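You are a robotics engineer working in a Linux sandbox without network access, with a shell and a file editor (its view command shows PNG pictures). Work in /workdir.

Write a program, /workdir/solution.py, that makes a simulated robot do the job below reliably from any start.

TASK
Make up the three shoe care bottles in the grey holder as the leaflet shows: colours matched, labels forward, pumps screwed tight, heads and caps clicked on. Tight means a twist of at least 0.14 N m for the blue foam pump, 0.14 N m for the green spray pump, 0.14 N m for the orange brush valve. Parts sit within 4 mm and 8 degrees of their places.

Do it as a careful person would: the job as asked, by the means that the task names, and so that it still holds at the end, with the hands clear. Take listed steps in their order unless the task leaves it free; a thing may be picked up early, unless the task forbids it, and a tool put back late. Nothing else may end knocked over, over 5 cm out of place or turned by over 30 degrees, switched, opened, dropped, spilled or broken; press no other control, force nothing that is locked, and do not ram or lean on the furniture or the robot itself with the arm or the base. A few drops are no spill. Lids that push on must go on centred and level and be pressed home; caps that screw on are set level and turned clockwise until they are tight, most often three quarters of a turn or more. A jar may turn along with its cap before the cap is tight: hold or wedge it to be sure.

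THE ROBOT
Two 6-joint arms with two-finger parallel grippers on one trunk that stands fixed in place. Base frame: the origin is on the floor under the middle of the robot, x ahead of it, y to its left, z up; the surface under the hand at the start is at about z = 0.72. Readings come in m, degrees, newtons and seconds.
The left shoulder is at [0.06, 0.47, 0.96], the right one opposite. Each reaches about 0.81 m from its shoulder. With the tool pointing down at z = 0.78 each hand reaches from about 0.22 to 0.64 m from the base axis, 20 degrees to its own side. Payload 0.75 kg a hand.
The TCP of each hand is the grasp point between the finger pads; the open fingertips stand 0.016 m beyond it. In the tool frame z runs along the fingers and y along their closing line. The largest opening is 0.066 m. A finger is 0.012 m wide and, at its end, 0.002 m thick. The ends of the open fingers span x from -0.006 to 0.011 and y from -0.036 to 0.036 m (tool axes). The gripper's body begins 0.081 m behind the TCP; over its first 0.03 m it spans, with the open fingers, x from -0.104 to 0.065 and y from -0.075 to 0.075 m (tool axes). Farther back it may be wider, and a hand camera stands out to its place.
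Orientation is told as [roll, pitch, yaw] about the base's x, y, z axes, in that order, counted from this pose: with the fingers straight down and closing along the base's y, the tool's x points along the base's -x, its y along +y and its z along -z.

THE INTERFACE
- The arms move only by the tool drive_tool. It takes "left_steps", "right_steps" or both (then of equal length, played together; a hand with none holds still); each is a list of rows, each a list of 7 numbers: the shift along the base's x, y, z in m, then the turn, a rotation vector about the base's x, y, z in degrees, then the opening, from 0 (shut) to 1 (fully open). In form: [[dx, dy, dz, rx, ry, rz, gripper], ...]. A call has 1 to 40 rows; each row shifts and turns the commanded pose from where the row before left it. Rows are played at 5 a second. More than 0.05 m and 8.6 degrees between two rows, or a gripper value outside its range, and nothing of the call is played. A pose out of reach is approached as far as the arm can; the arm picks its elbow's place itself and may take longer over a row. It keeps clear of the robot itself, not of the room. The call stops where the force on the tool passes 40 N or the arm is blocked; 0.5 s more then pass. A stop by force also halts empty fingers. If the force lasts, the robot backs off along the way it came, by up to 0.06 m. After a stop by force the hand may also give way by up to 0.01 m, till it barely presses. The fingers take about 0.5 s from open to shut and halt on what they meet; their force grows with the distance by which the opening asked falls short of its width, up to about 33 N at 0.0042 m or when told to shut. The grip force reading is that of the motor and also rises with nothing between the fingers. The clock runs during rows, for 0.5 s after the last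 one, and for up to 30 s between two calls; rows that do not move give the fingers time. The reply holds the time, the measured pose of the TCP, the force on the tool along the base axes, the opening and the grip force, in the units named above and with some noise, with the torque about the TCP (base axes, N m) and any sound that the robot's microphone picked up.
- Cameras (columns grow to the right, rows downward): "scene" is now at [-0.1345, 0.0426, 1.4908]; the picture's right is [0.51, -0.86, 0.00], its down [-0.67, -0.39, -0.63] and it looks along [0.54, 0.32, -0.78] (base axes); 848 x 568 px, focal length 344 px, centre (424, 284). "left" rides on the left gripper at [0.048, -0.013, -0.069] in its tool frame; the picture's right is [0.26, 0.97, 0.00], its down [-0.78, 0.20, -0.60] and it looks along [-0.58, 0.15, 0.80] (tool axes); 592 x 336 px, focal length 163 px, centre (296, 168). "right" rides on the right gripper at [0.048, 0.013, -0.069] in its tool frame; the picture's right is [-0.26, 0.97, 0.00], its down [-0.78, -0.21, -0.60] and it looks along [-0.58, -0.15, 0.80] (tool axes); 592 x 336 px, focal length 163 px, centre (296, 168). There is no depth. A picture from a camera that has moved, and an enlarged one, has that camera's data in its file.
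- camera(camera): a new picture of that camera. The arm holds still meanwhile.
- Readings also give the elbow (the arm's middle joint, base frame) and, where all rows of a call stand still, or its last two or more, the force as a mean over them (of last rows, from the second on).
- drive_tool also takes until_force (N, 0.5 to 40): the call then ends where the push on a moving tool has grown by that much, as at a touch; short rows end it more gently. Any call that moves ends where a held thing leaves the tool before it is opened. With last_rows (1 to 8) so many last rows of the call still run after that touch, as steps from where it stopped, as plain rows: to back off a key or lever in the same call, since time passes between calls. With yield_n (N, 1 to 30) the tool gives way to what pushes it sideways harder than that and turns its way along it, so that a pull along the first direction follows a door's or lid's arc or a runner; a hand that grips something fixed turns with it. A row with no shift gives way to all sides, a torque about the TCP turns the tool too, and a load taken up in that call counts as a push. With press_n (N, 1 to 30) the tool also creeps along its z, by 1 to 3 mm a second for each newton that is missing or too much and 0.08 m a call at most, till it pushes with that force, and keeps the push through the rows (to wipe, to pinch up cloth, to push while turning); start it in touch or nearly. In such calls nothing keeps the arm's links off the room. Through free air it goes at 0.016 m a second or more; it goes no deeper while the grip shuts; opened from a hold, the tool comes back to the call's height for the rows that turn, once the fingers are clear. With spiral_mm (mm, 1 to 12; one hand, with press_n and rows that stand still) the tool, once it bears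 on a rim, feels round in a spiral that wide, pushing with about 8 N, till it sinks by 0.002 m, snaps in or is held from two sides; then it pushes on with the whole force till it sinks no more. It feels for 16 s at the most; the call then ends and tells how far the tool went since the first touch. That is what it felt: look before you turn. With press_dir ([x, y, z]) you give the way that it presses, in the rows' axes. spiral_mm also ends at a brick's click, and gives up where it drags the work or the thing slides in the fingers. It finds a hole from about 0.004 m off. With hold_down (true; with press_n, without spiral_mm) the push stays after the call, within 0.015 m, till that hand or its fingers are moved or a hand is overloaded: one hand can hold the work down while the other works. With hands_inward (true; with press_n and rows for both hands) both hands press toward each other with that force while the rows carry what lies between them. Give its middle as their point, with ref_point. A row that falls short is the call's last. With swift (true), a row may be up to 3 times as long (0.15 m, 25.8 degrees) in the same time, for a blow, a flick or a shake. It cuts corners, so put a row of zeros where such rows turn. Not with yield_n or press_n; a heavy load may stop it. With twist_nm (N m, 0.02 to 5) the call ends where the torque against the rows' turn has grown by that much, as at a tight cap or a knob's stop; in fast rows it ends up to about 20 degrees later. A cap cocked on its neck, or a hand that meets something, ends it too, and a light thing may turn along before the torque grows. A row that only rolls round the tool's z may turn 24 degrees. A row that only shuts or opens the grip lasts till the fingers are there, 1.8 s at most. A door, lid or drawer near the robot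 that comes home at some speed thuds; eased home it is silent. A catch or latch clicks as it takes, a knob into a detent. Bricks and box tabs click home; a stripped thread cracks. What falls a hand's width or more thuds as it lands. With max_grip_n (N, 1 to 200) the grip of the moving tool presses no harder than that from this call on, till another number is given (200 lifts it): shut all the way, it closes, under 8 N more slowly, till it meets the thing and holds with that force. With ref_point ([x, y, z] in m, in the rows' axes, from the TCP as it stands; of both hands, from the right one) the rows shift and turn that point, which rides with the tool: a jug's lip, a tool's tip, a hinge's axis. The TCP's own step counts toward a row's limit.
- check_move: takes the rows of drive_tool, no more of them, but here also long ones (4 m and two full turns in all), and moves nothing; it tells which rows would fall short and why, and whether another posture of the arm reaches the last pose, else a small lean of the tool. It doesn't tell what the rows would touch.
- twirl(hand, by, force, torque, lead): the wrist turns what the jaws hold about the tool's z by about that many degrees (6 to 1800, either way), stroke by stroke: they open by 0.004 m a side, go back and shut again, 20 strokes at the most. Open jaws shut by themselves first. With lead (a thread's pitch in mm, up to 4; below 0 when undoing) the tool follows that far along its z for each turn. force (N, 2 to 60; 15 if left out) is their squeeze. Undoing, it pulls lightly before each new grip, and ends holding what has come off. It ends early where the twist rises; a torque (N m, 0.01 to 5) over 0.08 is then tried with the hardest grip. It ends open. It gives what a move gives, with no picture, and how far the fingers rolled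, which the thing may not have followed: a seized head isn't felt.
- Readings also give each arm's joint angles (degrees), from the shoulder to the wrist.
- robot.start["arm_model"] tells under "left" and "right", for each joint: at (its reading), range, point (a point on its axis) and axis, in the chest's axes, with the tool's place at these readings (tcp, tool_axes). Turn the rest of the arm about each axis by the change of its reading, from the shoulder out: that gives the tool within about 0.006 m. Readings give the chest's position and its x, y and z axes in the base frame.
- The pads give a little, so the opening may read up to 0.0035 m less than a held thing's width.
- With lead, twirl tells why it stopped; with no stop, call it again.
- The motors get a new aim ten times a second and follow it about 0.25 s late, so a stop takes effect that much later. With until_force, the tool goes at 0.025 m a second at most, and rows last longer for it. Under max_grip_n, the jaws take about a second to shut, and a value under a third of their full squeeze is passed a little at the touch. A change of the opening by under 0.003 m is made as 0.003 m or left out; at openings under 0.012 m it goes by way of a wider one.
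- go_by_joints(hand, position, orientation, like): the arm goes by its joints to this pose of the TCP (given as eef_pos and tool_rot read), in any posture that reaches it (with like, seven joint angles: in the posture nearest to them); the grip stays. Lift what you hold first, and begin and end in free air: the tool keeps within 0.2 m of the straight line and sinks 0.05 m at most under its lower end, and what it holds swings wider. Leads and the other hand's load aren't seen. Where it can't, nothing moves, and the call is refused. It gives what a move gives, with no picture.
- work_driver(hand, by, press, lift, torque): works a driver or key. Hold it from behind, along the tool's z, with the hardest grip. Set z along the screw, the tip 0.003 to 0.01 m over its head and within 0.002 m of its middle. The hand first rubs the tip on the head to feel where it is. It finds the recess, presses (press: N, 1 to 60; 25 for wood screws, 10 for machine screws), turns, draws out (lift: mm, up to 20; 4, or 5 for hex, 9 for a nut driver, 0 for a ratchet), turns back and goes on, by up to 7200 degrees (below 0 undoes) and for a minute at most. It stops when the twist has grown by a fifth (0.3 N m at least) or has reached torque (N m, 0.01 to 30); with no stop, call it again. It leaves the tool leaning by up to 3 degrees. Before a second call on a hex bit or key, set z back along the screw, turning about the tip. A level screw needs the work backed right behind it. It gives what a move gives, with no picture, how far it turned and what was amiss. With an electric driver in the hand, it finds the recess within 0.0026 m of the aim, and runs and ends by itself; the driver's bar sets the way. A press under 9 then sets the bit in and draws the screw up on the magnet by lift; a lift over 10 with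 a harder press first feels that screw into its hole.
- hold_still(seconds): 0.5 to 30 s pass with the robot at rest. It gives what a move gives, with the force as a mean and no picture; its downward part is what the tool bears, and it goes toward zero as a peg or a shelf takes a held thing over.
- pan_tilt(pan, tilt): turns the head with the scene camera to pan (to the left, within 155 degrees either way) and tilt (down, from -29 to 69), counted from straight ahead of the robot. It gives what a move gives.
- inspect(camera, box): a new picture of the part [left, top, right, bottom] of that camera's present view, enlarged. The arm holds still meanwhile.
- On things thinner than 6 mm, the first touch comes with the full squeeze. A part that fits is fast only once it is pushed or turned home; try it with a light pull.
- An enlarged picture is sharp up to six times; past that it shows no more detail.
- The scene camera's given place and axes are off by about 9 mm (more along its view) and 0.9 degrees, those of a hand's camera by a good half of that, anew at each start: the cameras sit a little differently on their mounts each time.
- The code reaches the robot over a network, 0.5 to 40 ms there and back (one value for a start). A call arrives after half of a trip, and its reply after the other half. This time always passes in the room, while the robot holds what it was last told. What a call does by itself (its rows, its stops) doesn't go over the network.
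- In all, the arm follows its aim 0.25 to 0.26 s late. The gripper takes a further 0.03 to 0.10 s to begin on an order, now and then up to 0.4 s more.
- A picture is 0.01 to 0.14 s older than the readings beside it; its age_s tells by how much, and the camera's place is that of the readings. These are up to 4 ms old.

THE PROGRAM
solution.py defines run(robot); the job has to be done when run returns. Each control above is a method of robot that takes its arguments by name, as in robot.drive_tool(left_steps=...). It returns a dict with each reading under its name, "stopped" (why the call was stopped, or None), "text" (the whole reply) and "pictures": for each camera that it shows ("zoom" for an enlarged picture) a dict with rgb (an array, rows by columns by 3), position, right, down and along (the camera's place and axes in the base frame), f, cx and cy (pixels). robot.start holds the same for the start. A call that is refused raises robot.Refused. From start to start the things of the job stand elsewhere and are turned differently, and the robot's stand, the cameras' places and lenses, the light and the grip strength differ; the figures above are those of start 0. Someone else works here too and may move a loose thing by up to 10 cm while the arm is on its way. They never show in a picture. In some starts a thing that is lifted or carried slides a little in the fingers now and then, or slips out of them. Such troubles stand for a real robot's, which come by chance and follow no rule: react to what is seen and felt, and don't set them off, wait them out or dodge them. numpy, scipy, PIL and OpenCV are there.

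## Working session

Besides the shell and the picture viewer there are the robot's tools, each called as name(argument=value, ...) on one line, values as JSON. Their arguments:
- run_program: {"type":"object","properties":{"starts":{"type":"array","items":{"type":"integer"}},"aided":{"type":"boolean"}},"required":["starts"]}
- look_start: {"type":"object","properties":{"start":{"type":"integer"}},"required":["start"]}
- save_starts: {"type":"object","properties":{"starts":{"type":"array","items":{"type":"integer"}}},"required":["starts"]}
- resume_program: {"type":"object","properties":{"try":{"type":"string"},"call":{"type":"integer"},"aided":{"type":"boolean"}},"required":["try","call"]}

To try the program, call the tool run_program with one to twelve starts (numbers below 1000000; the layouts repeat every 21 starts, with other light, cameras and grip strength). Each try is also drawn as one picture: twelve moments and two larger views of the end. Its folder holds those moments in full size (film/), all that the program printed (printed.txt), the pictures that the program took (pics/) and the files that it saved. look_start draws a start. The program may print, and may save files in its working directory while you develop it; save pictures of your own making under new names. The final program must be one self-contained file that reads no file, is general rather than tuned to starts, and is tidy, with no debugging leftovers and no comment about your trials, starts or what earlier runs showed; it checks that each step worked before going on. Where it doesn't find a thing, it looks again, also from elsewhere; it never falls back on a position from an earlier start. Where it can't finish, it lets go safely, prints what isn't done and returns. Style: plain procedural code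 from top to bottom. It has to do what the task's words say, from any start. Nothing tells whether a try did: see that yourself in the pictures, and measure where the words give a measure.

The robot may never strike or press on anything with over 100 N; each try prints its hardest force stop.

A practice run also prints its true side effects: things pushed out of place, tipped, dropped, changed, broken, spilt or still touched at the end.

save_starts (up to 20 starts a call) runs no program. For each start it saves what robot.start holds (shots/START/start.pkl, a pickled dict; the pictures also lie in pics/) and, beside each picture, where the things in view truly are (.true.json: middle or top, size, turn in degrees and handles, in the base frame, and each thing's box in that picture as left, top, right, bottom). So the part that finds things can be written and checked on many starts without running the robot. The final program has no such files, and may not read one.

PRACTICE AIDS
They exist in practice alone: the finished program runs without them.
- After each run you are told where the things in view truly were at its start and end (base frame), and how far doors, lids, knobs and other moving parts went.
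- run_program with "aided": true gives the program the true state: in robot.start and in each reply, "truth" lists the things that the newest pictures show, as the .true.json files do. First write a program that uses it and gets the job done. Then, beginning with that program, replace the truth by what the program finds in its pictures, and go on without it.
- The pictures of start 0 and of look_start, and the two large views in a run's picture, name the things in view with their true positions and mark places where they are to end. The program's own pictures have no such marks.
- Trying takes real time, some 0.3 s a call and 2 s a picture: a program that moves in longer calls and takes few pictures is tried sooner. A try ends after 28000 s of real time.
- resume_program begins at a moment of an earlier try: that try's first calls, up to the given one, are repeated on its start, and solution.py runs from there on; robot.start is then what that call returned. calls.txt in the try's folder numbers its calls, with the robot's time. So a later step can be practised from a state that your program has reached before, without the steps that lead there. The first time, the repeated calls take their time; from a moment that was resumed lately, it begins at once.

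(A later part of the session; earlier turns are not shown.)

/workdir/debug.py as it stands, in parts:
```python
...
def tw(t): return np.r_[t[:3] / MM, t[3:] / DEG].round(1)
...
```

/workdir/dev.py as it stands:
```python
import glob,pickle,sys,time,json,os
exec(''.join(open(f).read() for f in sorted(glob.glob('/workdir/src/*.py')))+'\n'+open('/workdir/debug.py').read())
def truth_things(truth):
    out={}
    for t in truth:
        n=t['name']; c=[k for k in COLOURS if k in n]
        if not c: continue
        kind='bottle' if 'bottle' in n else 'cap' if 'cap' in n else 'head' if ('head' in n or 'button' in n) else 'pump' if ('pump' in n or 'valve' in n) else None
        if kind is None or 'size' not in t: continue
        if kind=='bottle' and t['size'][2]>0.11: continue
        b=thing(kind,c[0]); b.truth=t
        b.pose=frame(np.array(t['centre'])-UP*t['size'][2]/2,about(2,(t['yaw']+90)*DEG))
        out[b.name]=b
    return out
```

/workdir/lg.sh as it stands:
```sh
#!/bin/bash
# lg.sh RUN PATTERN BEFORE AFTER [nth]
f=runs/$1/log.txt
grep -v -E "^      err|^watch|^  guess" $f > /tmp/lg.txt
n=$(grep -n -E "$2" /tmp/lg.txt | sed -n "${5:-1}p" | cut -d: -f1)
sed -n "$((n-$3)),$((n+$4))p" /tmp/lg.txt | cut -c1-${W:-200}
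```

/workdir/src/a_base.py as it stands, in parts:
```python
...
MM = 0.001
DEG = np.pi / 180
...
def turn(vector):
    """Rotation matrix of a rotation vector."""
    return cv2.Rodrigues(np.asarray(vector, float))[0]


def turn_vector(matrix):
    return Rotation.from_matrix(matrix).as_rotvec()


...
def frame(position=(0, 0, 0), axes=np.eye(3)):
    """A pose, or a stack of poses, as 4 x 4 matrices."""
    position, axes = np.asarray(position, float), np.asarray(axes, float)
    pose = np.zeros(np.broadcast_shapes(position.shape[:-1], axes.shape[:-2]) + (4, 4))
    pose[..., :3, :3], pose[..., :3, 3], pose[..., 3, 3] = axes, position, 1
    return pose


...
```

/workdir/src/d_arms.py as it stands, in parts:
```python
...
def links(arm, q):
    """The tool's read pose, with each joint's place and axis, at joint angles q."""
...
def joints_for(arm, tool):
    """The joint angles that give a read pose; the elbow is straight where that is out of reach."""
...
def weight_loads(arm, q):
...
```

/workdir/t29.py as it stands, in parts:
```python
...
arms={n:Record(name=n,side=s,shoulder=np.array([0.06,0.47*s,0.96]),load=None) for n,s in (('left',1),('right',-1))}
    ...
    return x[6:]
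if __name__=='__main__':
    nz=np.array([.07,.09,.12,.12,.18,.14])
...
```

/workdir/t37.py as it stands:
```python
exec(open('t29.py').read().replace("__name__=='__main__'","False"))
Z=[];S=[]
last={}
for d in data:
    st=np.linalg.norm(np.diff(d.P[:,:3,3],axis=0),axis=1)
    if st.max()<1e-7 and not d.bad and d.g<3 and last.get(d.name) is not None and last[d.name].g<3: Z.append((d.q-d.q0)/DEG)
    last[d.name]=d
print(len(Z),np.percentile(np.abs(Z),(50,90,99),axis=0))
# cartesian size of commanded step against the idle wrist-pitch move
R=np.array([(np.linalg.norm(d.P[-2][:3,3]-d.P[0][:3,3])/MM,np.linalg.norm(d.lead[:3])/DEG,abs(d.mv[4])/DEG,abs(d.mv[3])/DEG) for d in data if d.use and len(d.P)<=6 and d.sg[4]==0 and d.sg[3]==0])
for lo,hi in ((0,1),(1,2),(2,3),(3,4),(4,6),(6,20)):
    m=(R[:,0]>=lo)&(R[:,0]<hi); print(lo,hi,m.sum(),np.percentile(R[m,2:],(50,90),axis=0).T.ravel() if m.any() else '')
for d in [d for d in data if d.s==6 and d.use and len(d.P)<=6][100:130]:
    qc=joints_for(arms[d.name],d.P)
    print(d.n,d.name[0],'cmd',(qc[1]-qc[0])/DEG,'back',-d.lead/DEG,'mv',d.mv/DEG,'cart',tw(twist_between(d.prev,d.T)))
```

```bash
cd /workdir && export OMP_NUM_THREADS=1; sed -i 's/ and d.g<3 and last.get(d.name) is not None and last\[d.name\].g<3:/ and np.abs(d.F).max()<3 and d.w>0.02 and d.g<3:/' t37.py && python3 t37.py
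```

```text
197 [[0.01 0.03 0.06 0.09 0.13 0.09]
 [0.07 0.14 0.23 0.36 0.48 0.48]
 [0.26 0.51 0.83 0.66 0.79 0.94]]
0 1 0 
1 2 13 [0.11 0.22 0.12 0.23]
2 3 75 [0.11 0.39 0.06 0.3]
3 4 129 [0.18 0.45 0.08 0.24]
4 6 279 [0.15 0.42 0.1 0.33]
6 20 508 [0.21 0.56 0.09 0.31]
417 r cmd [0.02 -0.03 -0.04 -0.33 0.08 0.06] back [-0 -0 -0 0.08 0 -0] mv [0 0.02 -0.08 -0.02 0.05 0.04] cart [0.1 0.1 0.2 0 0 0]
418 r cmd [0 1.14 -0.13 -0.38 0.07 0.06] back [0 -1.05 0.06 0.09 -0.02 -0.02] mv [0.03 -0.03 0.18 -0.48 -0.18 0.05] cart [0.2 -1.1 -1.4 -0.4 -0.2 0]
419 r cmd [0.04 -0.03 0.07 0.19 -0.07 0.05] back [0 0 0 -0.09 -0 0] mv [0.01 0.01 -0.03 -0.01 0.02 0.02] cart [0 0.1 0.1 0 0 0]
420 r cmd [0.01 0 -0.03 0.34 0.02 0.01] back [-0 0 0 -0.12 -0 0] mv [-0.01 0.07 -0.15 0.54 0.2 -0.09] cart [-0.7 1.3 0.9 0.4 0.3 0]
421 r cmd [-0.01 0.06 -0.06 -0.25 0.08 -0.09] back [-0 -0 -0 0.11 0 -0] mv [0.01 -0.12 0.16 -0.47 -0.24 -0] cart [0.8 -1 -0.2 -0.3 -0.4 0]
422 r cmd [0.02 -0 0.78 0.2 -0.09 0.01] back [-0 -0.03 -0.61 -0.1 -0.03 -0.01] mv [0.01 0.1 0.04 0.33 0.21 -0.06] cart [-1.4 0.4 -0.9 0.1 0.4 0.1]
423 r cmd [-0.24 0.06 -0.76 0.09 0.08 -0.08] back [0.17 0.03 0.61 -0 0.03 0.02] mv [-0.01 -0.16 0.01 0.22 -0.12 -0.15] cart [0.5 0.7 2 0.3 -0.2 -0]
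427 r cmd [-0.37 0.09 0.69 0.25 -0.04 -0.21] back [0.17 -0.03 -0.63 0.01 -0.03 -0.02] mv [-0.07 0.03 0.11 -0.12 0.34 0.03] cart [-1 -1.5 -1.4 -0.3 0.3 0.1]
428 r cmd [-0.01 -0.13 -0.86 -0.33 0.15 0.08] back [0 0.03 0.63 0.09 0.03 0.02] mv [-0.03 -0.01 -0.64 0.1 -0.11 -0.23] cart [2.9 1.7 4.1 0.5 -0.7 0.1]
429 r cmd [-0.03 1.21 0.71 0.11 0.01 -0.08] back [-0 -1.09 -0.53 0.01 -0.06 -0.04] mv [-0.01 0.17 0.92 -0.19 -0.23 0.13] cart [-2.8 -2.8 -7.5 -0.7 0.7 -0.2]
430 r cmd [-0.01 -1.23 -0.53 0.23 -0.17 0.03] back [-0 1.08 0.54 -0.12 0.05 0.04] mv [-0 -0.49 -0.45 0.38 -0.17 0.02] cart [2.8 2.8 8.6 0.9 -0.7 -0.2]
431 r cmd [-0 1.14 0.74 -0.14 -0.03 0.08] back [-0 -1.06 -0.51 0.12 -0.05 -0.04] mv [0.02 0.74 -0.03 -0.34 0.31 0.24] cart [-2.1 -1.8 -8.5 -0.8 0.8 0.1]
432 r cmd [0.02 -1.07 -0.05 -0.12 0.14 0.09] back [-0 0.98 -0.06 -0 0.03 0.02] mv [-0.01 -0.52 0.44 0.06 -0.54 -0.1] cart [1.1 0.2 3.4 0.3 -0.5 -0.2]
433 r cmd [0.24 -0.08 0.22 0.07 -0.3 -0.09] back [-0.18 0 -0 -0 0 0] mv [-0.01 0.04 -0.08 0.08 0.22 -0.03] cart [-0.5 0 0 0 0.2 0.1]
467 r cmd [0.33 0.68 0.02 0.07 -0.11 -0.34] back [-0.14 -0.73 0.04 -0.01 -0.01 0.01] mv [0.17 0.08 0.02 0.2 -0.02 -0.37] cart [-1.7 0.6 -1 -0.2 0.3 0.3]
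468 r cmd [0.19 -0 -0.52 0.08 0.04 -0.07] back [-0.16 0.01 0.44 0 0 -0.01] mv [0.06 -0.06 -0.38 0.1 0.13 -0.02] cart [0.5 2.2 1.7 0.3 -0.1 -0.1]
470 r cmd [-0.18 0.75 -0.57 0.15 0.12 -0.13] back [0.16 -0.72 0.45 -0.01 -0.01 0.01] mv [-0.04 0.07 -0.12 -0.03 -0.08 -0.05] cart [0.6 0.5 -0.2 0.1 -0 0.1]
491 r cmd [-0.32 -0.08 -0.35 0.43 -0.22 -0.37] back [0.16 0.03 0.36 -0.01 0.02 0.02] mv [-0.09 0.03 -0.12 0.36 0.28 -0.1] cart [0.1 -0.3 0.1 0.1 0.3 -0]
492 r cmd [-0.29 -0.01 -0.61 0.22 0.12 -0.15] back [0.16 0.02 0.39 -0.01 0.02 0.02] mv [-0.27 -0.12 0.03 0.5 -0.44 -0.64] cart [3.3 -1.1 2.6 0.4 -0.4 -0.2]
493 r cmd [0.18 -0.03 0.14 0.25 -0.24 -0.24] back [-0.16 0 -0 -0 0 -0] mv [0 0 0.48 0.03 -0.31 -0.04] cart [-0.5 -1 -3 -0.2 0.1 -0.1]
494 r cmd [0.29 -0.02 -0.45 0.02 -0.19 -0.03] back [-0.18 0.02 0.4 -0.01 0.02 0.01] mv [0.02 -0.09 -0.49 0.17 -0 -0.01] cart [1 1.8 5 0.5 -0.3 -0]
495 r cmd [-0 -0.07 0.56 0.51 0.03 -0.01] back [0 -0.02 -0.38 -0.11 -0.02 -0.01] mv [-0.02 0.09 -0.1 -0.03 0.54 0.38] cart [-1 -0.5 -1.6 -0.2 0.6 -0]
528 l cmd [0.33 0.82 0.15 -0.02 -0.21 -0] back [-0.32 -0.85 0.1 -0.01 -0.04 -0.01] mv [0.07 0.03 -0.23 0.01 0.3 0] cart [0.4 0.7 0.9 0.1 0.1 0.1]
537 l cmd [-0 0.66 0.51 0.12 -0.56 -0.01] back [0 -0.85 0.09 -0.01 -0.04 -0] mv [0.01 0.13 0.33 -0.06 0.25 0.05] cart [-2 1.7 -3.1 0.4 0.6 0]
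538 l cmd [0.01 0.99 -0.71 -0.06 0.29 0.05] back [0 -0.84 0.42 -0 -0.03 -0] mv [-0.02 -0.06 0.12 0.07 -0.27 -0.05] cart [0.4 -0.4 0 -0.1 -0.2 -0]
539 l cmd [-0.02 0.7 -0.12 0.07 -0.24 -0.04] back [0 -0.84 0.42 -0 -0.03 -0] mv [-0.02 -0 0 -0.02 -0.1 -0.01] cart [0.1 -0.4 0 -0.1 -0.1 -0]
540 l cmd [-0.02 0.78 -0.31 -0.02 -0.06 -0.01] back [0 -0.84 0.42 -0 -0.03 -0] mv [0.01 -0.02 0.5 -0.02 -0.69 0.03] cart [0.1 -0.2 -2.4 -0.2 -0.1 -0.1]
549 l cmd [-0.32 -0.5 0.77 0.06 -1.06 -0.01] back [0.32 0.02 0.32 0 0.01 0] mv [0.03 -0.14 1.15 -0.05 -0.91 0.06] cart [-1.3 1.1 -4.5 0 0.1 -0.2]
550 l cmd [-0.28 -1.36 0.74 -0.06 -0.95 0.07] back [0.32 0.86 0.23 0.01 0.05 0.01] mv [-0.02 -0.14 -0.18 0.03 -0.58 -0.07] cart [2.3 -2.2 2.5 -0.6 -0.7 -0.1]
551 l cmd [0.06 -1.11 0.99 -0.22 -0.62 -0.05] back [-0 0.83 -0.41 0.14 0.03 0] mv [0.02 -0.54 1.34 -0.29 -0.85 0.05] cart [-2.1 0.6 -1.7 -0.3 0.2 -0.1]
```

```bash
cd /workdir && for s in 3 4 6 7 9; do echo "== $s"; grep -E "^(PLAN|lowered|press|SEATED|TROUBLE)" runs/025_start$s/log.txt | awk '/PLAN/{on=($3=="head"||$3=="cap")&&/final/} on{ if($1=="PLAN") printf "\n%s %s %s %s/%s: ",$2,$3,$4,$(NF-3),$(NF-2); else if($1=="press") printf "p%s(%s,%s%s) ",$2,$3,$4,($5=="True"?" SNAP":""); else if ($1=="lowered") printf "L%s(%s,%s,%s) ",$2,$3,$4,$5; else printf "[%s] ",$0}'; echo; done | cut -c1-700
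```

```text
== 3

blue head left 20/20: L3(0.76,8.0,0.42) p4(1.29,5.7) p6(2.12,2.1 SNAP) [SEATED blue head True 0.87 0.11 2.2 0.51] 
green head right 30/30: L3(0.44,7.7,0.43) p4(1.68,7.2) p6(1.79,6.7) p8(1.68,5.7) p10(3.68,1.3 SNAP) [SEATED green head True 0.97 0.24 0.5 0.34] 
orange head right 30/30: L3(0.82,9.3,0.72) L3(1.74,8.9,0.8) L3(1.04,8.9,1.49) L3(1.34,8.0,1.64) [TROUBLE the orange head would not go home] 
== 4

blue head left 30/30: L3(0.39,7.3,0.49) p4(1.65,6.9) p6(1.98,5.9) p8(4.47,1.5 SNAP) [SEATED blue head True 0.83 0.14 0.7 0.87] 
green head left 20/20: L3(0.36,7.2,0.26) p4(0.84,5.9) p6(1.14,5.8) p8(3.32,1.1 SNAP) [SEATED green head True 0.99 0.18 0.6 0.23] 
orange head left 40/40: [TROUBLE the orange head is not where it was] 
orange head left 40/40: L3(0.39,9.9,0.11) L3(0.37,9.3,0.48) L3(0.49,9.3,0.28) L3(0.63,9.4,0.67) [TROUBLE the orange head would not go home] 
orange head left 40/40: L3(1.41,9.3,0.84) L3(0.59,9.9,0.66) L3(0.52,9.7,0.64) L3(0.2,9.6,0.33) [TROUBLE the orange head would not go home] 
orange head left 40/40: L3(0.89,9.3,0.58) L3(0.26,9.0,0.81) L3(0.62,9.4,0.83) L3(0.67,9.3,0.77) [TROUBLE the orange head would not go home] 
orange head left 40/40: L3(0.87,9.2,1.13) L3(0.19,10.2,0.86) L3(0.5,9.8,1.17) L3(0.62,8.6,0.81) [TROUBLE the orange head would not go home] 
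orange head left 40/40: L3(0.69,9.2,1.76) L3(0.43,10.3,1.88) L3(0.15,8.9,0.53) L3(0.29,10.5,0.65) [TROUBLE the orange head would not go home] 
orange head left 40/40: L3(1.02,9.8,0.76) L3(0.47,9.4,0.57) L3(0.43,9.4,0.28) L3(0.29,9.5,0.36) [TROUBLE the orange head would not go home] 
orange head left 40/40: L3(0.87,9.7,1.09) L3(1.24,9.8,0.79) L3(0.9,8.7,0.22) L3(0.52,8.6,0.71) [TROUBLE the orange head would not go home] 
== 6

blue head left 10/10: L3(0.57,7.4,0.73) p4(1.72,7.1) p6(1.83,6.1) p8(1.65,1.5 SNAP) [SEATED blue head True 0.78 0.11 0.5 0.09] 
green head right 40/40: L3(1.43,8.9,0.84) L3(0.29,7.6,0.23) p4(1.86,7.5) p6(1.95,6.5) p8(2.18,6.0) p10(4.26,1.7 SNAP) [SEATED green head True 0.98 0.11 0.6 0.52] 
orange head right 20/20: L3(0.51,7.1,0.61) p4(1.44,7.0) p6(1.34,7.0) p8(1.17,6.7) p10(1.42,6.0) p12(2.22,0.8 SNAP) [SEATED orange head True 1.0 0.23 1.3 0.05] 
blue cap left 30/30: L13(1.41,15.3,1.12) L-1(1.17,4.4,1.31) L13(2.15,14.6,1.07) L-1(0.88,4.4,0.86) L13(2.24,14.9,0.72) L-1(0.68,1.1,0.34) p4(0.91,1.0) p6(1.2,0.6) p8(1.74,-0.0 SNAP) [SEATED blue cap True 0.9 0.19 -0.3 0.52] 
green cap right 50/50: L13(1.12,14.7,0.12) L-1(0.43,1.5,0.29) p4(0.62,0.7 SNAP) [SEATED green cap True 0.99 0.12 -0.0 0.14] 
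orange cap right 30/30: L13(0.46,12.8,0.59) L-1(0.61,0.7,0.15) p4(0.09,0.7) p6(0.52,0.6) p8(1.67,-0.1 SNAP) [SEATED orange cap True 0.98 0.06 -0.3 0.1] 
== 7

blue head left 30/30: L3(0.2,7.2,0.48) p4(1.8,6.4) p6(3.02,3.0 SNAP) [SEATED blue head True 0.95 0.04 2.7 0.71] 
blue head left 0/0: [TROUBLE the blue head is not where it was] [TROUBLE not found: blue head] [TROUBLE not found: blue head] [TROUBLE not found: blue head] [TROUBLE not found: blue head] [TROUBLE not found: blue head] [TROUBLE not found: blue head] [TROUBLE not found: blue head] 
== 9

blue head right 30/30: L3(0.16,8.9,0.69) L3(0.71,8.1,1.22) L3(0.37,7.7,0.56) p4(1.39,6.6) p6(1.09,5.8) p8(1.02,5.2) p10(2.43,0.4 SNAP) [SEATED blue head True 0.96 0.08 0.6 0.44] 
green head right 20/20: L3(2.84,11.0,1.2) L3(0.53,7.8,0.2) p4(1.14,5.8) p6(1.93,4.9) p8(3.91,1.3 SNAP) [SEATED green head True 1.0 0.1 1.4 0.23] 
orange head left 40/40: L3(2.04,9.3,0.79) L3(1.52,9.0,0.98) L3(0.75,9.7,0.84) L3(3.17,10.9,1.01) [TROUBLE the orange head would not go home] 
orange head right 10/10: L3(1.78,8.9,1.14) L3(1.64,9.5,0.45) L3(0.76,9.2,0.36) L3(1.86,8.5,0.15) [TROUBLE the orange head would not go home] [TROUBLE not found: orange bottle] [TROUBLE there is no way to take the orange bottle] [TROUBLE there is no way to take the orange bottle] [TROUBLE there is no way to take the orange bottle] [TROUBLE there is no way to take the orange bottle] 
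```

```bash
cd /workdir && ./lg.sh 025_start3 "not where it was" 12 14 | cut -c1-260; echo; ./lg.sh 025_start4 "not where it was" 8 12 | cut -c1-260; grep -c "" runs/025_start*/printed.txt; grep -h Looking runs/025_start*/printed.txt | sort | uniq -c
```

```text
front label green bottle 40.0 40.0
front label orange bottle 40.0 39.0
TRUTH stock bB[-0.5 0.4 -0.4]y-0 gB[-0.6 0.5 -0.4]y0 oB[0.1 -0.6 -0.4]y0 bP[-1.2 0.3 0.6] gP[-0.6 0.4 0.6] oP[-3 0.4 3.4] bH[-0.1 0.3 -0.1] gH[-0.4 -0.8 -0.1] oH[-0.9 0 0] bC[-0.1 0.6 -0] gC[-0.5 -0 0
CHECKPOINT 284 stock
PLAN blue pump right cost 4.2 relay  w 35.2 lean 0 15 t 402.9
  #285  416.6 r 27 [382.5 -189.1 813.4] w54.2 g 0.0 F [0.2 -0.1 -0.3] T [-0.04 -0.01 0.06]  
FIT 55 r[-0.6 -0.4 0.9 0.1 -0 -0.1] s[-0 -0 0.1 0 -0 0] Ho:197/209 R:107/108 oB:2/2 bP:361/369 gP:193/193 oP:84/86 bH:61/70 gH:70/70 gC:140/140 oC:70/70
room 12.7 12.7 opening 54.2
  #288  419.3 r  8 [381.9 -187.5 777.3] w54.2 g 0.1 F [0.5 -0.5 -0.4] T [-0.04 0 -0.05]  
FIT 56 r[-0.3 -0.1 -0.2 0.1 -0.1 0.1] s[-0 -0 0 0 -0 0] Ho:195/205 R:100/114 oB:2/2 bP:23/299 gP:193/193 oP:3/3 bH:61/70 gH:70/70 gC:109/109 oC:70/70 bP[-0.7 0.2 0 0 0 2.1]
  refit blue pump -249 0.08 [0 0 0 0 0 0] -176 0.24 [-5.9 4.8 -0 0 -0 25.7] -240 0.15 [-4.4 6.8 -0 -0 0 37.4]
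  #291  422.7 r  8 [381.4 -187.6 811.7] w54.2 g 0.1 F [0 0.2 -0.8] T [0.07 0.01 -0.01]  
TROUBLE the blue pump is not where it was
  #292  431.4 r 43 [294.6 -504.7 1033.9] w54.2 g 0.1 F [0.6 -0.2 0.7] T [-0.02 0.02 -0.05]  
  #293  432.5 r 43 [294.5 -504.4 1033.5] w54.2 g 0.0 F [-0.7 0.7 -0.3] T [0 -0.01 -0.02]  
FIT 57 s[0 -0 -0.2 -0 -0 -0] Ho:592/668 R:356/356 bB:209/209 gB:117/117 oB:121/121 gP:306/306 oP:528/544 bH:62/70 gH:70/70 oH:72/72 bC:237/254 gC:224/224 oC:92/92
front label blue bottle 46.0 38.0
front label green bottle 40.0 39.0
front label orange bottle 40.0 39.0
TRUTH stock bB[-0.5 0.4 -0.4]y-0 gB[-0.6 0.5 -0.4]y0 oB[0.1 -0.6 -0.4]y0 bP[1.9 -0.5 -4.9] gP[-0.6 0.4 0.6] oP[-3 0.4 3.5] bH[0.1 0.3 -0.1] gH[-0.3 -0.7 -0.1] oH[-0.9 0 0] bC[-0.1 0.6 -0] gC[-0.5 0 0]
CHECKPOINT 300 stock
PLAN green pump right cost 1.4 final  w 35.2 lean 10 80 t 432.5
  #301  446.5 r 34 [413.4 -79.5 813] w54.2 g 0.1 F [-0.1 0 0] T [-0.01 -0.02 0.02]  
FIT 58 r[-0.3 0.3 -0 -0.2 -0 -0.1] s[0 -0 0.1 -0 -0 -0] Ho:336/377 R:67/67 bB:61/66 gB:21/21 oB:3/3 bP:203/284 gP:302/311 bH:91/104 oH:46/46 bC:102/107 gC:75/75 oC:81/81
room 10.9 10.9 opening 55.7
  #304  449.5 r  8 [418.9 -82.9 779] w54.2 g 0.1 F [0 0.5 -0.4] T [0.01 0.04 0.02]  
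FIT 59 r[0.2 -0.1 0.1 -0 0 0] s[0 -0 0 -0 0 -0] Ho:342/369 R:64/64 bB:50/52 gB:8/9 oB:2/2 bP:206/279 gP:266/270 bH:95/110 oH:46/46 bC:86/91 gC:43/43 oC:67/68

front label green bottle 28.0 27.0
front label orange bottle 40.0 29.0
TRUTH stock bB[0 0.4 -0.4]y-0 gB[0.3 -0 -0.4]y-0 oB[-0.3 0.1 -0.5]y2 bP[0 0.4 -0.4] gP[0.3 -0.1 -0.4] oP[-0.3 0.1 -0.4] bH[0.1 0.4 -0] gH[0.4 -0.1 -0] oH[-0.3 0.2 0] bC[-0 0.2 -0] gC[0.2 -1.1 -0] oC[-
CHECKPOINT 989 stock
PLAN orange head left cost 1.6 final  w 20.6 lean 40 40 t 1723.4
  #990 1731.7 l 29 [399.6 190.5 789.5] w41.5 g 0.1 F [0 0.5 0.5] T [0.01 0.02 0.02]  
FIT 155 l[-0.8 0.6 0.2 -0 -0 -0.1] s[0 -0 0 -0 0 -0] Ho:274/295 bB:6/6 gB:21/25 oB:11/14 gP:12/12 oP:13/21 gH:8/8 oH:0/72 bC:86/93 oC:42/42
  refit orange head -72 0.00 [0 0 0 0 0 0] -80 0.00 [7 5 0 -0.1 0 0] -89 0.00 [6.4 4.5 -0.1 0 -0 -0]
TROUBLE the orange head is not where it was
  #993 1741.1 l 45 [256.8 495.6 1035.1] w41.5 g 0.0 F [0 -0.4 0.9] T [-0.02 0.04 -0.01]  
  #994 1742.6 l 45 [262.9 497.2 1029.7] w41.5 g 0.1 F [0.9 0.4 0] T [0.02 0.04 0.02]  
FIT 156 s[0 -0 -0.1 0 -0 0] Ho:684/751 R:301/309 bB:49/49 gB:47/47 oB:36/36 bP:34/34 gP:19/19 oP:68/68 bH:44/53 gH:38/39 bC:70/70 gC:114/114 oC:70/70
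front label blue bottle 33.0 31.0
front label green bottle 28.0 27.0
front label orange bottle 40.0 28.0
TRUTH stock bB[-0 0.4 -0.4]y-0 gB[0.3 -0.1 -0.4]y0 oB[-0.2 0.1 -0.5]y2 bP[0 0.4 -0.4] gP[0.3 -0.1 -0.4] oP[-0.3 0.1 -0.4] bH[0 0.4 -0] gH[0.4 -0.1 -0] oH[-0.2 0.1 -0] bC[0 0.2 -0] gC[0.2 -1.1 -0] oC[-
CHECKPOINT 1001 stock
PLAN orange head left cost 1.6 final  w 20.6 lean 40 40 t 1742.6
  #1002 1751.0 l 29 [346.1 154.2 790.8] w41.5 g 0.0 F [0.2 0.1 -0.3] T [0.04 -0.01 0.04]  
FIT 157 l[0.7 -0.3 -0.2 -0 0.3 0] s[-0.1 0 -0 0 -0 0] Ho:129/145 bB:19/21 bP:19/21 oH:74/74 bC:117/128 oC:102/103
room 5.3 5.3 opening 41.1
runs/025_start0/printed.txt:11
runs/025_start1/printed.txt:9
runs/025_start2/printed.txt:9
runs/025_start3/printed.txt:29
runs/025_start4/printed.txt:16
runs/025_start5/printed.txt:11
runs/025_start6/printed.txt:2
runs/025_start7/printed.txt:21
runs/025_start8/printed.txt:12
runs/025_start9/printed.txt:14
      2 Looking for the blue cap again.
      8 Looking for the blue head again.
      6 Looking for the blue pump again.
      8 Looking for the orange bottle again.
      1 Looking for the orange head again.
     11 Looking for the orange pump again.
```

```bash
cd /workdir && grep -c "Looking for the .* pump" runs/025_start*/printed.txt; for s in 3 4 9 0; do echo == $s; grep -E "^(PLAN|TROUBLE|  guess (blue|orange) pump|  refit (blue|orange) pump)" runs/025_start$s/log.txt | grep -E "pump|TROUBLE" | cut -c1-150 | head -30; done
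```

```text
runs/025_start0/printed.txt:1
runs/025_start1/printed.txt:0
runs/025_start2/printed.txt:0
runs/025_start3/printed.txt:10
runs/025_start4/printed.txt:0
runs/025_start5/printed.txt:0
runs/025_start6/printed.txt:0
runs/025_start7/printed.txt:4
runs/025_start8/printed.txt:0
runs/025_start9/printed.txt:2
== 3
  guess blue pump view 1 [383 -184 738] [-0.11 -0.99 0] own 0.87 all 344/375
  guess blue pump view 1 [385 -185 734] [-0.11 -0.99 0.01] own 0.87 all 340/372
  guess blue pump view 1 [381 -183 741] [-0.12 -0.99 0.02] own 0.79 all 340/373
  guess blue pump view 1 [382 -184 740] [-0.11 -0.99 0.01] own 0.82 all 338/372
  guess orange pump view 1 [572 -181 738] [-0.96 0.27 0] own 0.56 all 198/479
  guess orange pump view 1 [572 -181 738] [-0.97 0.22 0.09] own 0.52 all 209/458
  guess orange pump view 1 [567 -180 744] [-0.88 0.32 -0.34] own 0.57 all 216/558
  guess orange pump view 1 [553 -175 757] [-0.92 0.29 0.27] own 0.60 all 201/412
  guess orange pump view 1 [533 -169 779] [0.06 -0.06 1] own 0.72 all 285/477
  guess orange pump view 1 [561 -178 748] [0.91 -0.3 -0.27] own 0.79 all 395/500
  refit orange pump -19 0.21 [0 0 0 0 0 0] 13 0.95 [3.3 5.7 -4.4 -4.3 -13.3 -1.4]
  refit orange pump -464 0.05 [0 0 0 0 0 0] 504 0.98 [-2.1 -4.7 0.8 0.4 1.2 -1.2]
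  refit orange pump -27 0.09 [0 0 0 0 0 0] -8 0.45 [0.5 2.8 0.6 3.1 10 -9.3] -1 1.00 [0.9 4.2 -4.7 5 15.7 -8.4]
  refit orange pump -26 0.12 [0 0 0 0 0 0] -30 0.23 [-4.9 3.6 3.1 2.4 2.5 2.8] -52 0.28 [-9.8 8.8 8.9 11 14.1 9.1]
  refit orange pump -367 0.11 [0 0 0 0 0 0] 378 0.87 [1.8 -5.1 3.6 -1.4 -8.3 8.8]
  refit orange pump -33 0.24 [0 0 0 0 0 0] 36 0.89 [2.3 -6 -2.5 0.8 -1.6 7.1]
  refit orange pump -479 0.07 [0 0 0 0 0 0] 501 0.97 [-1.1 5.9 -0.8 -2.6 -6.9 -7.7]
PLAN blue pump right cost 4.2 relay  w 35.2 lean 0 15 t 402.9
  refit blue pump -249 0.08 [0 0 0 0 0 0] -176 0.24 [-5.9 4.8 -0 0 -0 25.7] -240 0.15 [-4.4 6.8 -0 -0 0 37.4]
TROUBLE the blue pump is not where it was
  guess blue pump view 1 [363 -135 738] [0.53 -0.85 0] own 0.90 all 187/216
  guess blue pump view 1 [366 -136 732] [0.51 -0.86 0.07] own 0.97 all 212/222
  guess blue pump view 1 [361 -135 742] [0.17 -0.77 0.62] own 0.84 all 183/230
  guess blue pump view 1 [361 -134 741] [0.61 -0.72 -0.32] own 0.74 all 136/180
  guess blue pump view 1 [355 -133 751] [-0.62 0.48 0.62] own 0.60 all 82/131
PLAN green pump right cost 1.4 final  w 35.2 lean 10 80 t 432.5
TROUBLE the green pump did not screw down tight
PLAN orange pump right cost 10.5 relay  w 4.4 lean 14 0 t 762.7
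  refit blue pump -17 0.26 [0 0 0 0 0 0] 20 0.86 [-3.1 -1.4 0.5 -0.4 -0.3 -0.3]
  refit orange pump 176 0.68 [0 0 0 0 0 0] 172 0.68 [-0 0 0.1 -0 -0 -0] 166 0.69 [-0 0 0 0 0 -0]
== 4
  guess blue pump view 5 [584 -236 756] [-0.93 0.16 0.33] own 0.56 all 59/101
  guess blue pump view 5 [594 -239 746] [0.95 -0.13 -0.29] own 0.87 all 84/94
  guess blue pump view 5 [600 -241 738] [1 -0.06 -0] own 0.98 all 106/108
  guess blue pump view 5 [598 -240 741] [1 -0.06 -0.02] own 0.99 all 104/105
  guess orange pump view 1 [495 -144 738] [-0.89 -0.46 0] own 0.90 all 646/737
  guess orange pump view 1 [493 -143 740] [-0.89 -0.45 0.02] own 0.89 all 642/728
  guess orange pump view 1 [479 -142 756] [-0.76 0.05 0.65] own 0.53 all 187/343
PLAN orange pump right cost 11.3 relay  w 4.4 lean 18 18 t 74.8
  refit blue pump -66 0.22 [0 0 0 0 0 0] -73 0.21 [-0 0.1 0 -0 -0 0] -83 0.21 [0 0 0 0 -0 0.2]
  refit blue pump -33 0.38 [0 0 0 0 0 0] -39 0.38 [0 0.1 0.1 -0 -0 -0] -49 0.38 [0.1 0 0 0 0 -0]
PLAN blue pump right cost 5.0 relay pinch w 4.4 lean 51 28 t 454.2
TROUBLE the fingers missed the blue pump
  refit blue pump -91 0.07 [0 0 0 0 0 0] -12 0.47 [10.7 0.5 0.1 -0 0 -4.5] 170 0.96 [11.6 -5.6 0.1 0 0 23.3]
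PLAN green pump right cost 1.7 final  w 35.2 lean 10 80 t 501.9
  refit blue pump -91 0.25 [0 0 0 0 0 0] 178 0.96 [1 -2.7 -0 0 -0 7.3]
PLAN orange pump right cost 1.0 final  w 35.2 lean 40 50 t 731.4
  refit blue pump -43 0.34 [0 0 0 0 0 0] -25 0.43 [0.6 -0.2 -0 -0 0 1.2] -45 0.40 [1.4 0.6 0 -0 0 1.8]
  refit blue pump -72 0.17 [0 0 0 0 0 0] -70 0.18 [-8.8 -5.2 -0.1 0 -0 -1.8] -77 0.25 [21.5 12 -0 0 -0 -3.5]
TROUBLE the arm fell short
  refit blue pump -99 0.22 [0 0 0 0 0 0] -81 0.27 [-4.1 2.5 0 -0 0 11.5] -111 0.25 [1.1 -8 -0 0 -0 -7.5]
TROUBLE there is no way to take the blue pump
TROUBLE there is no way to take the blue pump
TROUBLE there is no way to take the blue pump
TROUBLE there is no way to take the blue pump
PLAN blue pump right cost 5.7 relay pinch w 4.4 lean 63 57 t 1237.1
  refit blue pump -156 0.10 [0 0 0 0 0 0] -149 0.14 [-1.8 2.6 9.1 -2.3 -4 -2.3] -161 0.14 [-4.2 3.8 13 -2 -3.6 0.8] 29 0.68 [-2.9 9.6 27.2 -16.6 -30.9
  refit blue pump 74 0.63 [0 0 0 0 0 0] 47 0.60 [0.1 0.4 -0.1 -0 -0.1 -2.8] 37 0.60 [0.1 0.4 -0 0 0 -2.9]
PLAN blue pump right cost 2.5 final  w 35.2 lean 20 70 t 1358.9
  refit blue pump 151 0.67 [0 0 0 0 0 0] 147 0.67 [-0 -0 0 0 -0.1 -0] 130 0.67 [-0.1 -0 -0 -0.2 0.6 0] 111 0.67 [-0 0 -0 0 0 0]
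  refit blue pump 168 0.69 [0 0 0 0 0 0] 162 0.69 [0 0 0 0 -0.1 0] 158 0.70 [0 0 0 0 -0 0] 120 0.68 [0 -0.1 0 -0.1 -0.2 -0]
== 9
  guess blue pump view 1 [363 -126 738] [1 0.01 0] own 0.96 all 189/197
  guess blue pump view 1 [366 -127 733] [1 0.02 0.06] own 0.99 all 199/202
  guess blue pump view 1 [357 -124 750] [-0.79 0.1 0.6] own 0.62 all 73/116
  guess orange pump view 1 [380 -186 738] [0.92 0.39 0] own 0.99 all 451/468
  guess orange pump view 1 [379 -186 739] [0.91 0.41 0.05] own 0.98 all 477/483
  guess orange pump view 1 [374 -184 748] [0.57 0.56 0.6] own 0.88 all 381/442
  guess orange pump view 1 [375 -184 746] [0.92 0.4 0.03] own 0.76 all 457/474
PLAN blue pump right cost 2.9 final  w 35.2 lean 30 60 t 366.4
PLAN green pump right cost 8.8 relay  w 12.8 lean 48 20 t 583.0
PLAN green pump right cost 1.1 final  w 35.2 lean 20 70 t 672.7
PLAN orange pump right cost 3.3 final  w 35.2 lean 33 60 t 908.1
TROUBLE the orange head would not go home
TROUBLE the orange head would not go home
  guess orange pump view 4 [611 -42 756] [-0.7 0.08 0.71] own 0.54 all 48/82
  guess orange pump view 0 [620 -45 748] [0.81 0.46 -0.38] own 0.51 all 127/233
  refit orange pump -8 0.40 [0 0 0 0 0 0] -7 0.49 [-5.9 1 -6.6 0.4 2 3.2] -16 0.50 [-9.1 -2.9 -1.4 -0.3 3.4 3.1]
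TROUBLE not found: orange bottle
  refit orange pump -84 0.24 [0 0 0 0 0 0] -8 0.49 [1.7 1.8 -0.5 -9.3 10.4 -7.3] -16 0.50 [3.4 3.7 -1.6 -14.2 12.6 -14.5]
  guess orange pump view 0 [620 -44 751] [0.7 0.58 0.41] own 0.51 all 87/166
  guess orange pump view 0 [624 -43 738] [0.85 0.53 0] own 0.54 all 78/151
  guess orange pump view 0 [625 -43 735] [0.83 0.55 0.13] own 0.53 all 73/146
  guess orange pump view 0 [619 -44 751] [-0.78 -0.17 0.61] own 0.57 all 60/108
  guess orange pump view 0 [624 -43 742] [0.85 0.26 -0.46] own 0.54 all 70/127
  guess orange pump view 1 [619 -44 754] [0.73 0.56 0.39] own 0.53 all 75/167
  guess orange pump view 1 [624 -43 738] [0.85 0.53 0] own 0.51 all 79/151
  guess orange pump view 1 [624 -43 737] [0.83 0.54 0.11] own 0.53 all 78/148
  guess orange pump view 1 [624 -44 743] [0.56 0.69 -0.45] own 0.61 all 82/130
  guess orange pump view 1 [622 -44 745] [0.84 0.26 -0.47] own 0.58 all 75/130
  refit orange pump -11 0.38 [0 0 0 0 0 0] -1 0.55 [2.5 -1.8 2.5 -3.6 5.7 4.4] -14 0.52 [-4.2 -3.7 8.5 -8.4 6.6 -0.2]
  refit orange pump -27 0.32 [0 0 0 0 0 0] 6 0.57 [-2.7 -0.1 -4.8 10.5 -10.8 -5.2] -13 0.52 [-8.7 1.8 -2.2 14.2 -21.9 -17.4]
== 0
  guess blue pump view 1 [458 344 758] [-0.97 0.01 0.26] own 0.77 all 88/127
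  guess blue pump view 1 [453 341 760] [-0.18 -0.75 0.63] own 0.51 all 79/134
  guess blue pump view 3 [457 342 759] [-0.6 -0.67 0.44] own 0.83 all 69/89
  guess blue pump view 3 [456 343 761] [-0.93 -0.05 0.36] own 0.79 all 92/126
  guess blue pump view 4 [458 343 758] [-0.43 -0.9 0.09] own 0.93 all 111/118
  guess blue pump view 4 [455 342 762] [-0.94 -0.04 0.33] own 0.72 all 94/129
  guess orange pump view 1 [390 183 738] [-0.53 -0.85 0] own 0.97 all 555/565
  guess orange pump view 1 [388 182 741] [-0.54 -0.84 0.01] own 0.97 all 546/559
  guess orange pump view 1 [379 179 753] [-0.64 -0.63 0.44] own 0.53 all 270/439
  guess orange pump view 1 [385 181 744] [-0.01 -0.66 -0.75] own 0.86 all 490/543
  guess orange pump view 1 [376 176 756] [-0.63 -0.26 0.73] own 0.56 all 159/268
  refit blue pump -26 0.16 [0 0 0 0 0 0] -28 0.23 [0.7 -6.1 0.5 -9.9 4.5 -3.4] 24 0.83 [-7.4 -13.8 6.7 -3.6 1.2 -3.6]
  refit blue pump -141 0.14 [0 0 0 0 0 0] -56 0.31 [-5.5 4.6 -2.8 0.8 0.7 7.3] 315 1.00 [-5.4 6.8 9.1 4.2 -1.9 3.4]
PLAN blue pump left cost 4.0 relay  w 35.2 lean 14 10 t 73.3
  refit blue pump -49 0.43 [0 0 0 0 0 0] -46 0.44 [-0.2 0.3 0.2 -1.6 -0.9 0.3] -55 0.44 [-0.2 0.3 0.2 -1.5 -0.9 0.3] -252 0.23 [-0.9 2.7 8 -30.6 -17.4
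  refit blue pump -3 0.50 [0 0 0 0 0 0] -12 0.49 [-0 0 0 -0.2 -0.1 0.1] -19 0.50 [-0 -0 0 -0.1 -0 0] -279 0.18 [-2.8 6.2 4.5 -29.4 -16.8 3.5]
  refit blue pump -246 0.25 [0 0 0 0 0 0] -47 0.46 [2 -1.4 -0.1 0 0 0.2] -63 0.45 [2 -1.4 -0 0 0 0.2]
  guess blue pump view 0 [319 511 738] [-0.45 0.89 0] own 0.75 all 180/244
  guess blue pump view 0 [320 513 735] [-0.51 0.86 0.08] own 0.86 all 212/246
  guess blue pump view 0 [318 511 738] [-0.51 0.86 0.07] own 0.71 all 208/245
  guess blue pump view 0 [314 509 744] [-0.59 0.78 0.21] own 0.75 all 173/259
  guess blue pump view 0 [312 503 750] [-0.16 -0.79 0.59] own 0.52 all 82/178
PLAN blue pump left cost 1.0 final  w 35.2 lean 36 50 t 414.0
  refit blue pump 71 0.56 [0 0 0 0 0 0] 65 0.56 [0 -0 0 -0 -0 -0] 56 0.56 [0 -0 -0 -0.1 -0 -0]
  refit blue pump 90 0.58 [0 0 0 0 0 0] 86 0.58 [0 -0 -0 -0 -0 -0] 76 0.58 [-0 -0 0 0 0 0]
PLAN green pump right cost 5.9 relay  w 35.2 lean 36 20 t 637.5
PLAN green pump left cost 1.2 final  w 35.2 lean 20 70 t 701.5
TROUBLE the fingers met something at the green pump
PLAN orange pump left cost 2.6 final  w 35.2 lean 20 70 t 732.3
  refit orange pump 130 0.69 [0 0 0 0 0 0] 124 0.69 [-0 -0 -0 0 -0 -0] 114 0.69 [-0 0 -0 0.1 -0 0] 77 0.67 [0.1 -0.3 -0 -1.1 -0.2 -0]
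```

```bash
cd /workdir && export OMP_NUM_THREADS=1
cat > t38.py <<'E'
exec(open('t29.py').read().replace("__name__=='__main__'","False"))
nz=np.array([.08,.1,.13,.13,.2,.15])
FR=np.array([.24,.15,.33,.083,.11,.22])*DEG; LF=np.array([0,.085,0,.08,0,0])*DEG; SG=np.array([0,.177,.17,.72,.47,0])*DEG
for name in arms:
  key=None; last=None
  for d in data:
    if d.name!=name: continue
    if key!=(d.s,d.seg):
        key=(d.s,d.seg); x=np.zeros(6); S=np.diag(np.r_[np.full(3,12*MM)**2,np.full(3,1.5*DEG)**2]); age=0
        why='start' if d.seg==0 else (last.stopped or 'reach')[:25]
        q=joints_for(arms[name],d.P[0]); M=links(arms[name],q-SG*weight_loads(arms[name],q)).tool
        x0=np.r_[M[:3,3]-d.P[0][:3,3],turn_vector(d.P[0][:3,:3].T@M[:3,:3])]
    last=d
    S+=np.diag(np.r_[np.full(3,(.2*MM)**2),np.full(3,.02*DEG)**2])
    if not d.use or not d.ok.any(): continue
    P=d.P[-2]; qc=joints_for(arms[name],frame(P[:3,3]+x[:3],P[:3,:3]@turn(x[3:6])))
    pred=qc+SG*d.tau-d.sg*(FR+LF*np.abs(d.tau))
    H=np.linalg.inv(d.J)[d.ok]; e=(d.q-pred)[d.ok]; R=np.diag((nz*DEG)[d.ok]**2)
    C=H@S@H.T+R; m=e@np.linalg.solve(C,e)/len(e)
    C=H@S@H.T+R*max(1,m/2); K=S@H.T@np.linalg.inv(C); x=x+K@e; S=S-K@H@S; age+=1
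    if age==4: print(name[0],key,why,tw(x-x0))
E
python3 t38.py | tail -n +9 | sort -k4 | cut -c1-100
```

```text
l (9, 2) reach [-0.8 -0.4 -4.8 -0.4 0.1 0]
l (4, 4) reach [-0.9 -2.5 -3.3 -0.1 -0.1 0.2]
l (5, 4) reach [-3.1 7 -6.7 1.2 0 1.2]
l (5, 1) reach [-5.6 -2.8 2.6 -0.4 -0.2 0.4]
r (8, 0) start [-0.1 -0.6 -2.1 0.4 0.3 -0.1]
r (3, 0) start [-0.1 0.1 -1.4 0.2 0.3 0]
r (9, 0) start [-0.1 0.4 -0.8 0 0.1 0.1]
r (6, 0) start [-0.2 -0.2 -2.1 0.3 0.4 -0]
l (6, 0) start [-0.2 0.3 -1.1 -0.3 0.1 0.1]
r (5, 0) start [-0.2 0.8 -1.6 0.1 0.3 -0.1]
r (1, 0) start [-0.3 0.5 -2.1 0.2 0.2 0.1]
r (0, 0) start [-0.4 -0.1 -3 0.3 0.2 0.2]
r (2, 0) start [-0.4 -0.7 -2.1 0.4 0.3 0]
l (7, 0) start [-0.4 0.7 -2.1 -0.1 0.3 -0.2]
l (4, 0) start [-0.4 0.9 -2.4 -0.4 0.3 0]
r (4, 0) start [-0.5 -0.5 -2.2 0.2 0.4 0]
l (5, 0) start [-0.5 -0.7 -1.7 -0.1 0.3 0]
l (8, 0) start [-0.6 0.6 -1.5 -0.3 0.5 -0.1]
r (7, 0) start [0.2 -0.4 -1.7 0.4 0.3 0.1]
l (9, 0) start [0.5 0.5 -2 -0.3 0.2 -0.1]
r (3, 2) stopped in row 11 (right  [-0.9 -1.4 -4.4 -0.8 0.4 -0.3]
l (4, 1) stopped in row 14 (left h [-0.5 0.1 -1 -0.3 0.2 -0.3]
l (5, 6) stopped in row 20 (left h [-1.1 1.5 -3.6 -0 0.4 -0.2]
l (5, 5) stopped in row 23 (left h [-0.4 -0.2 -3 0.4 0.2 -0.2]
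l (6, 2) stopped in row 23 (left h [-2 1.4 -3.2 -0.5 0.3 -0.3]
r (9, 1) stopped in row 24 (right  [-1.3 -1.9 -3.6 -0.2 0.4 -0.5]
r (4, 1) stopped in row 25 (right  [-2 -0.1 -1.9 0.2 0.4 -0.7]
l (7, 2) stopped in row 3 (left ha [-0.9 -0.1 -2.5 -0.3 0.1 -0.3]
l (7, 1) stopped in row 3 (left ha [-1 -0.6 -3 -0.3 0.3 -0.3]
l (8, 1) stopped in row 3 (left ha [-1.2 0 -3.1 -0.3 0.1 -0.4]
r (3, 3) stopped in row 3 (right h [-0.4 0.2 -3.8 -0.7 -0 0.2]
r (9, 2) stopped in row 3 (right h [-0.8 -1 -2.4 -0.3 0.1 -0.5]
l (9, 1) stopped in row 31 (left h [-1 1 -2.3 0.1 0.3 -0.7]
r (3, 4) stopped in row 31 (right  [-1.6 -0.2 -2.3 0.4 0.4 -0.7]
l (4, 5) stopped in row 36 (left h [-1.3 0.1 -1.3 0.5 -0 0]
l (7, 3) stopped in row 4 (left ha [-1.1 0.4 -2.9 -0.3 0.3 0.2]
r (3, 1) stopped in row 7 (right h [-0.3 -0.9 -2.5 -0.5 0.3 0.4]
l (6, 1) stopped in row 8 (left ha [0.2 -0.2 -2.7 -0.1 0.3 0]
r (6, 1) stopped in row 8 (right h [-1.4 -1.1 -2.7 -0.6 0.4 0.1]
```

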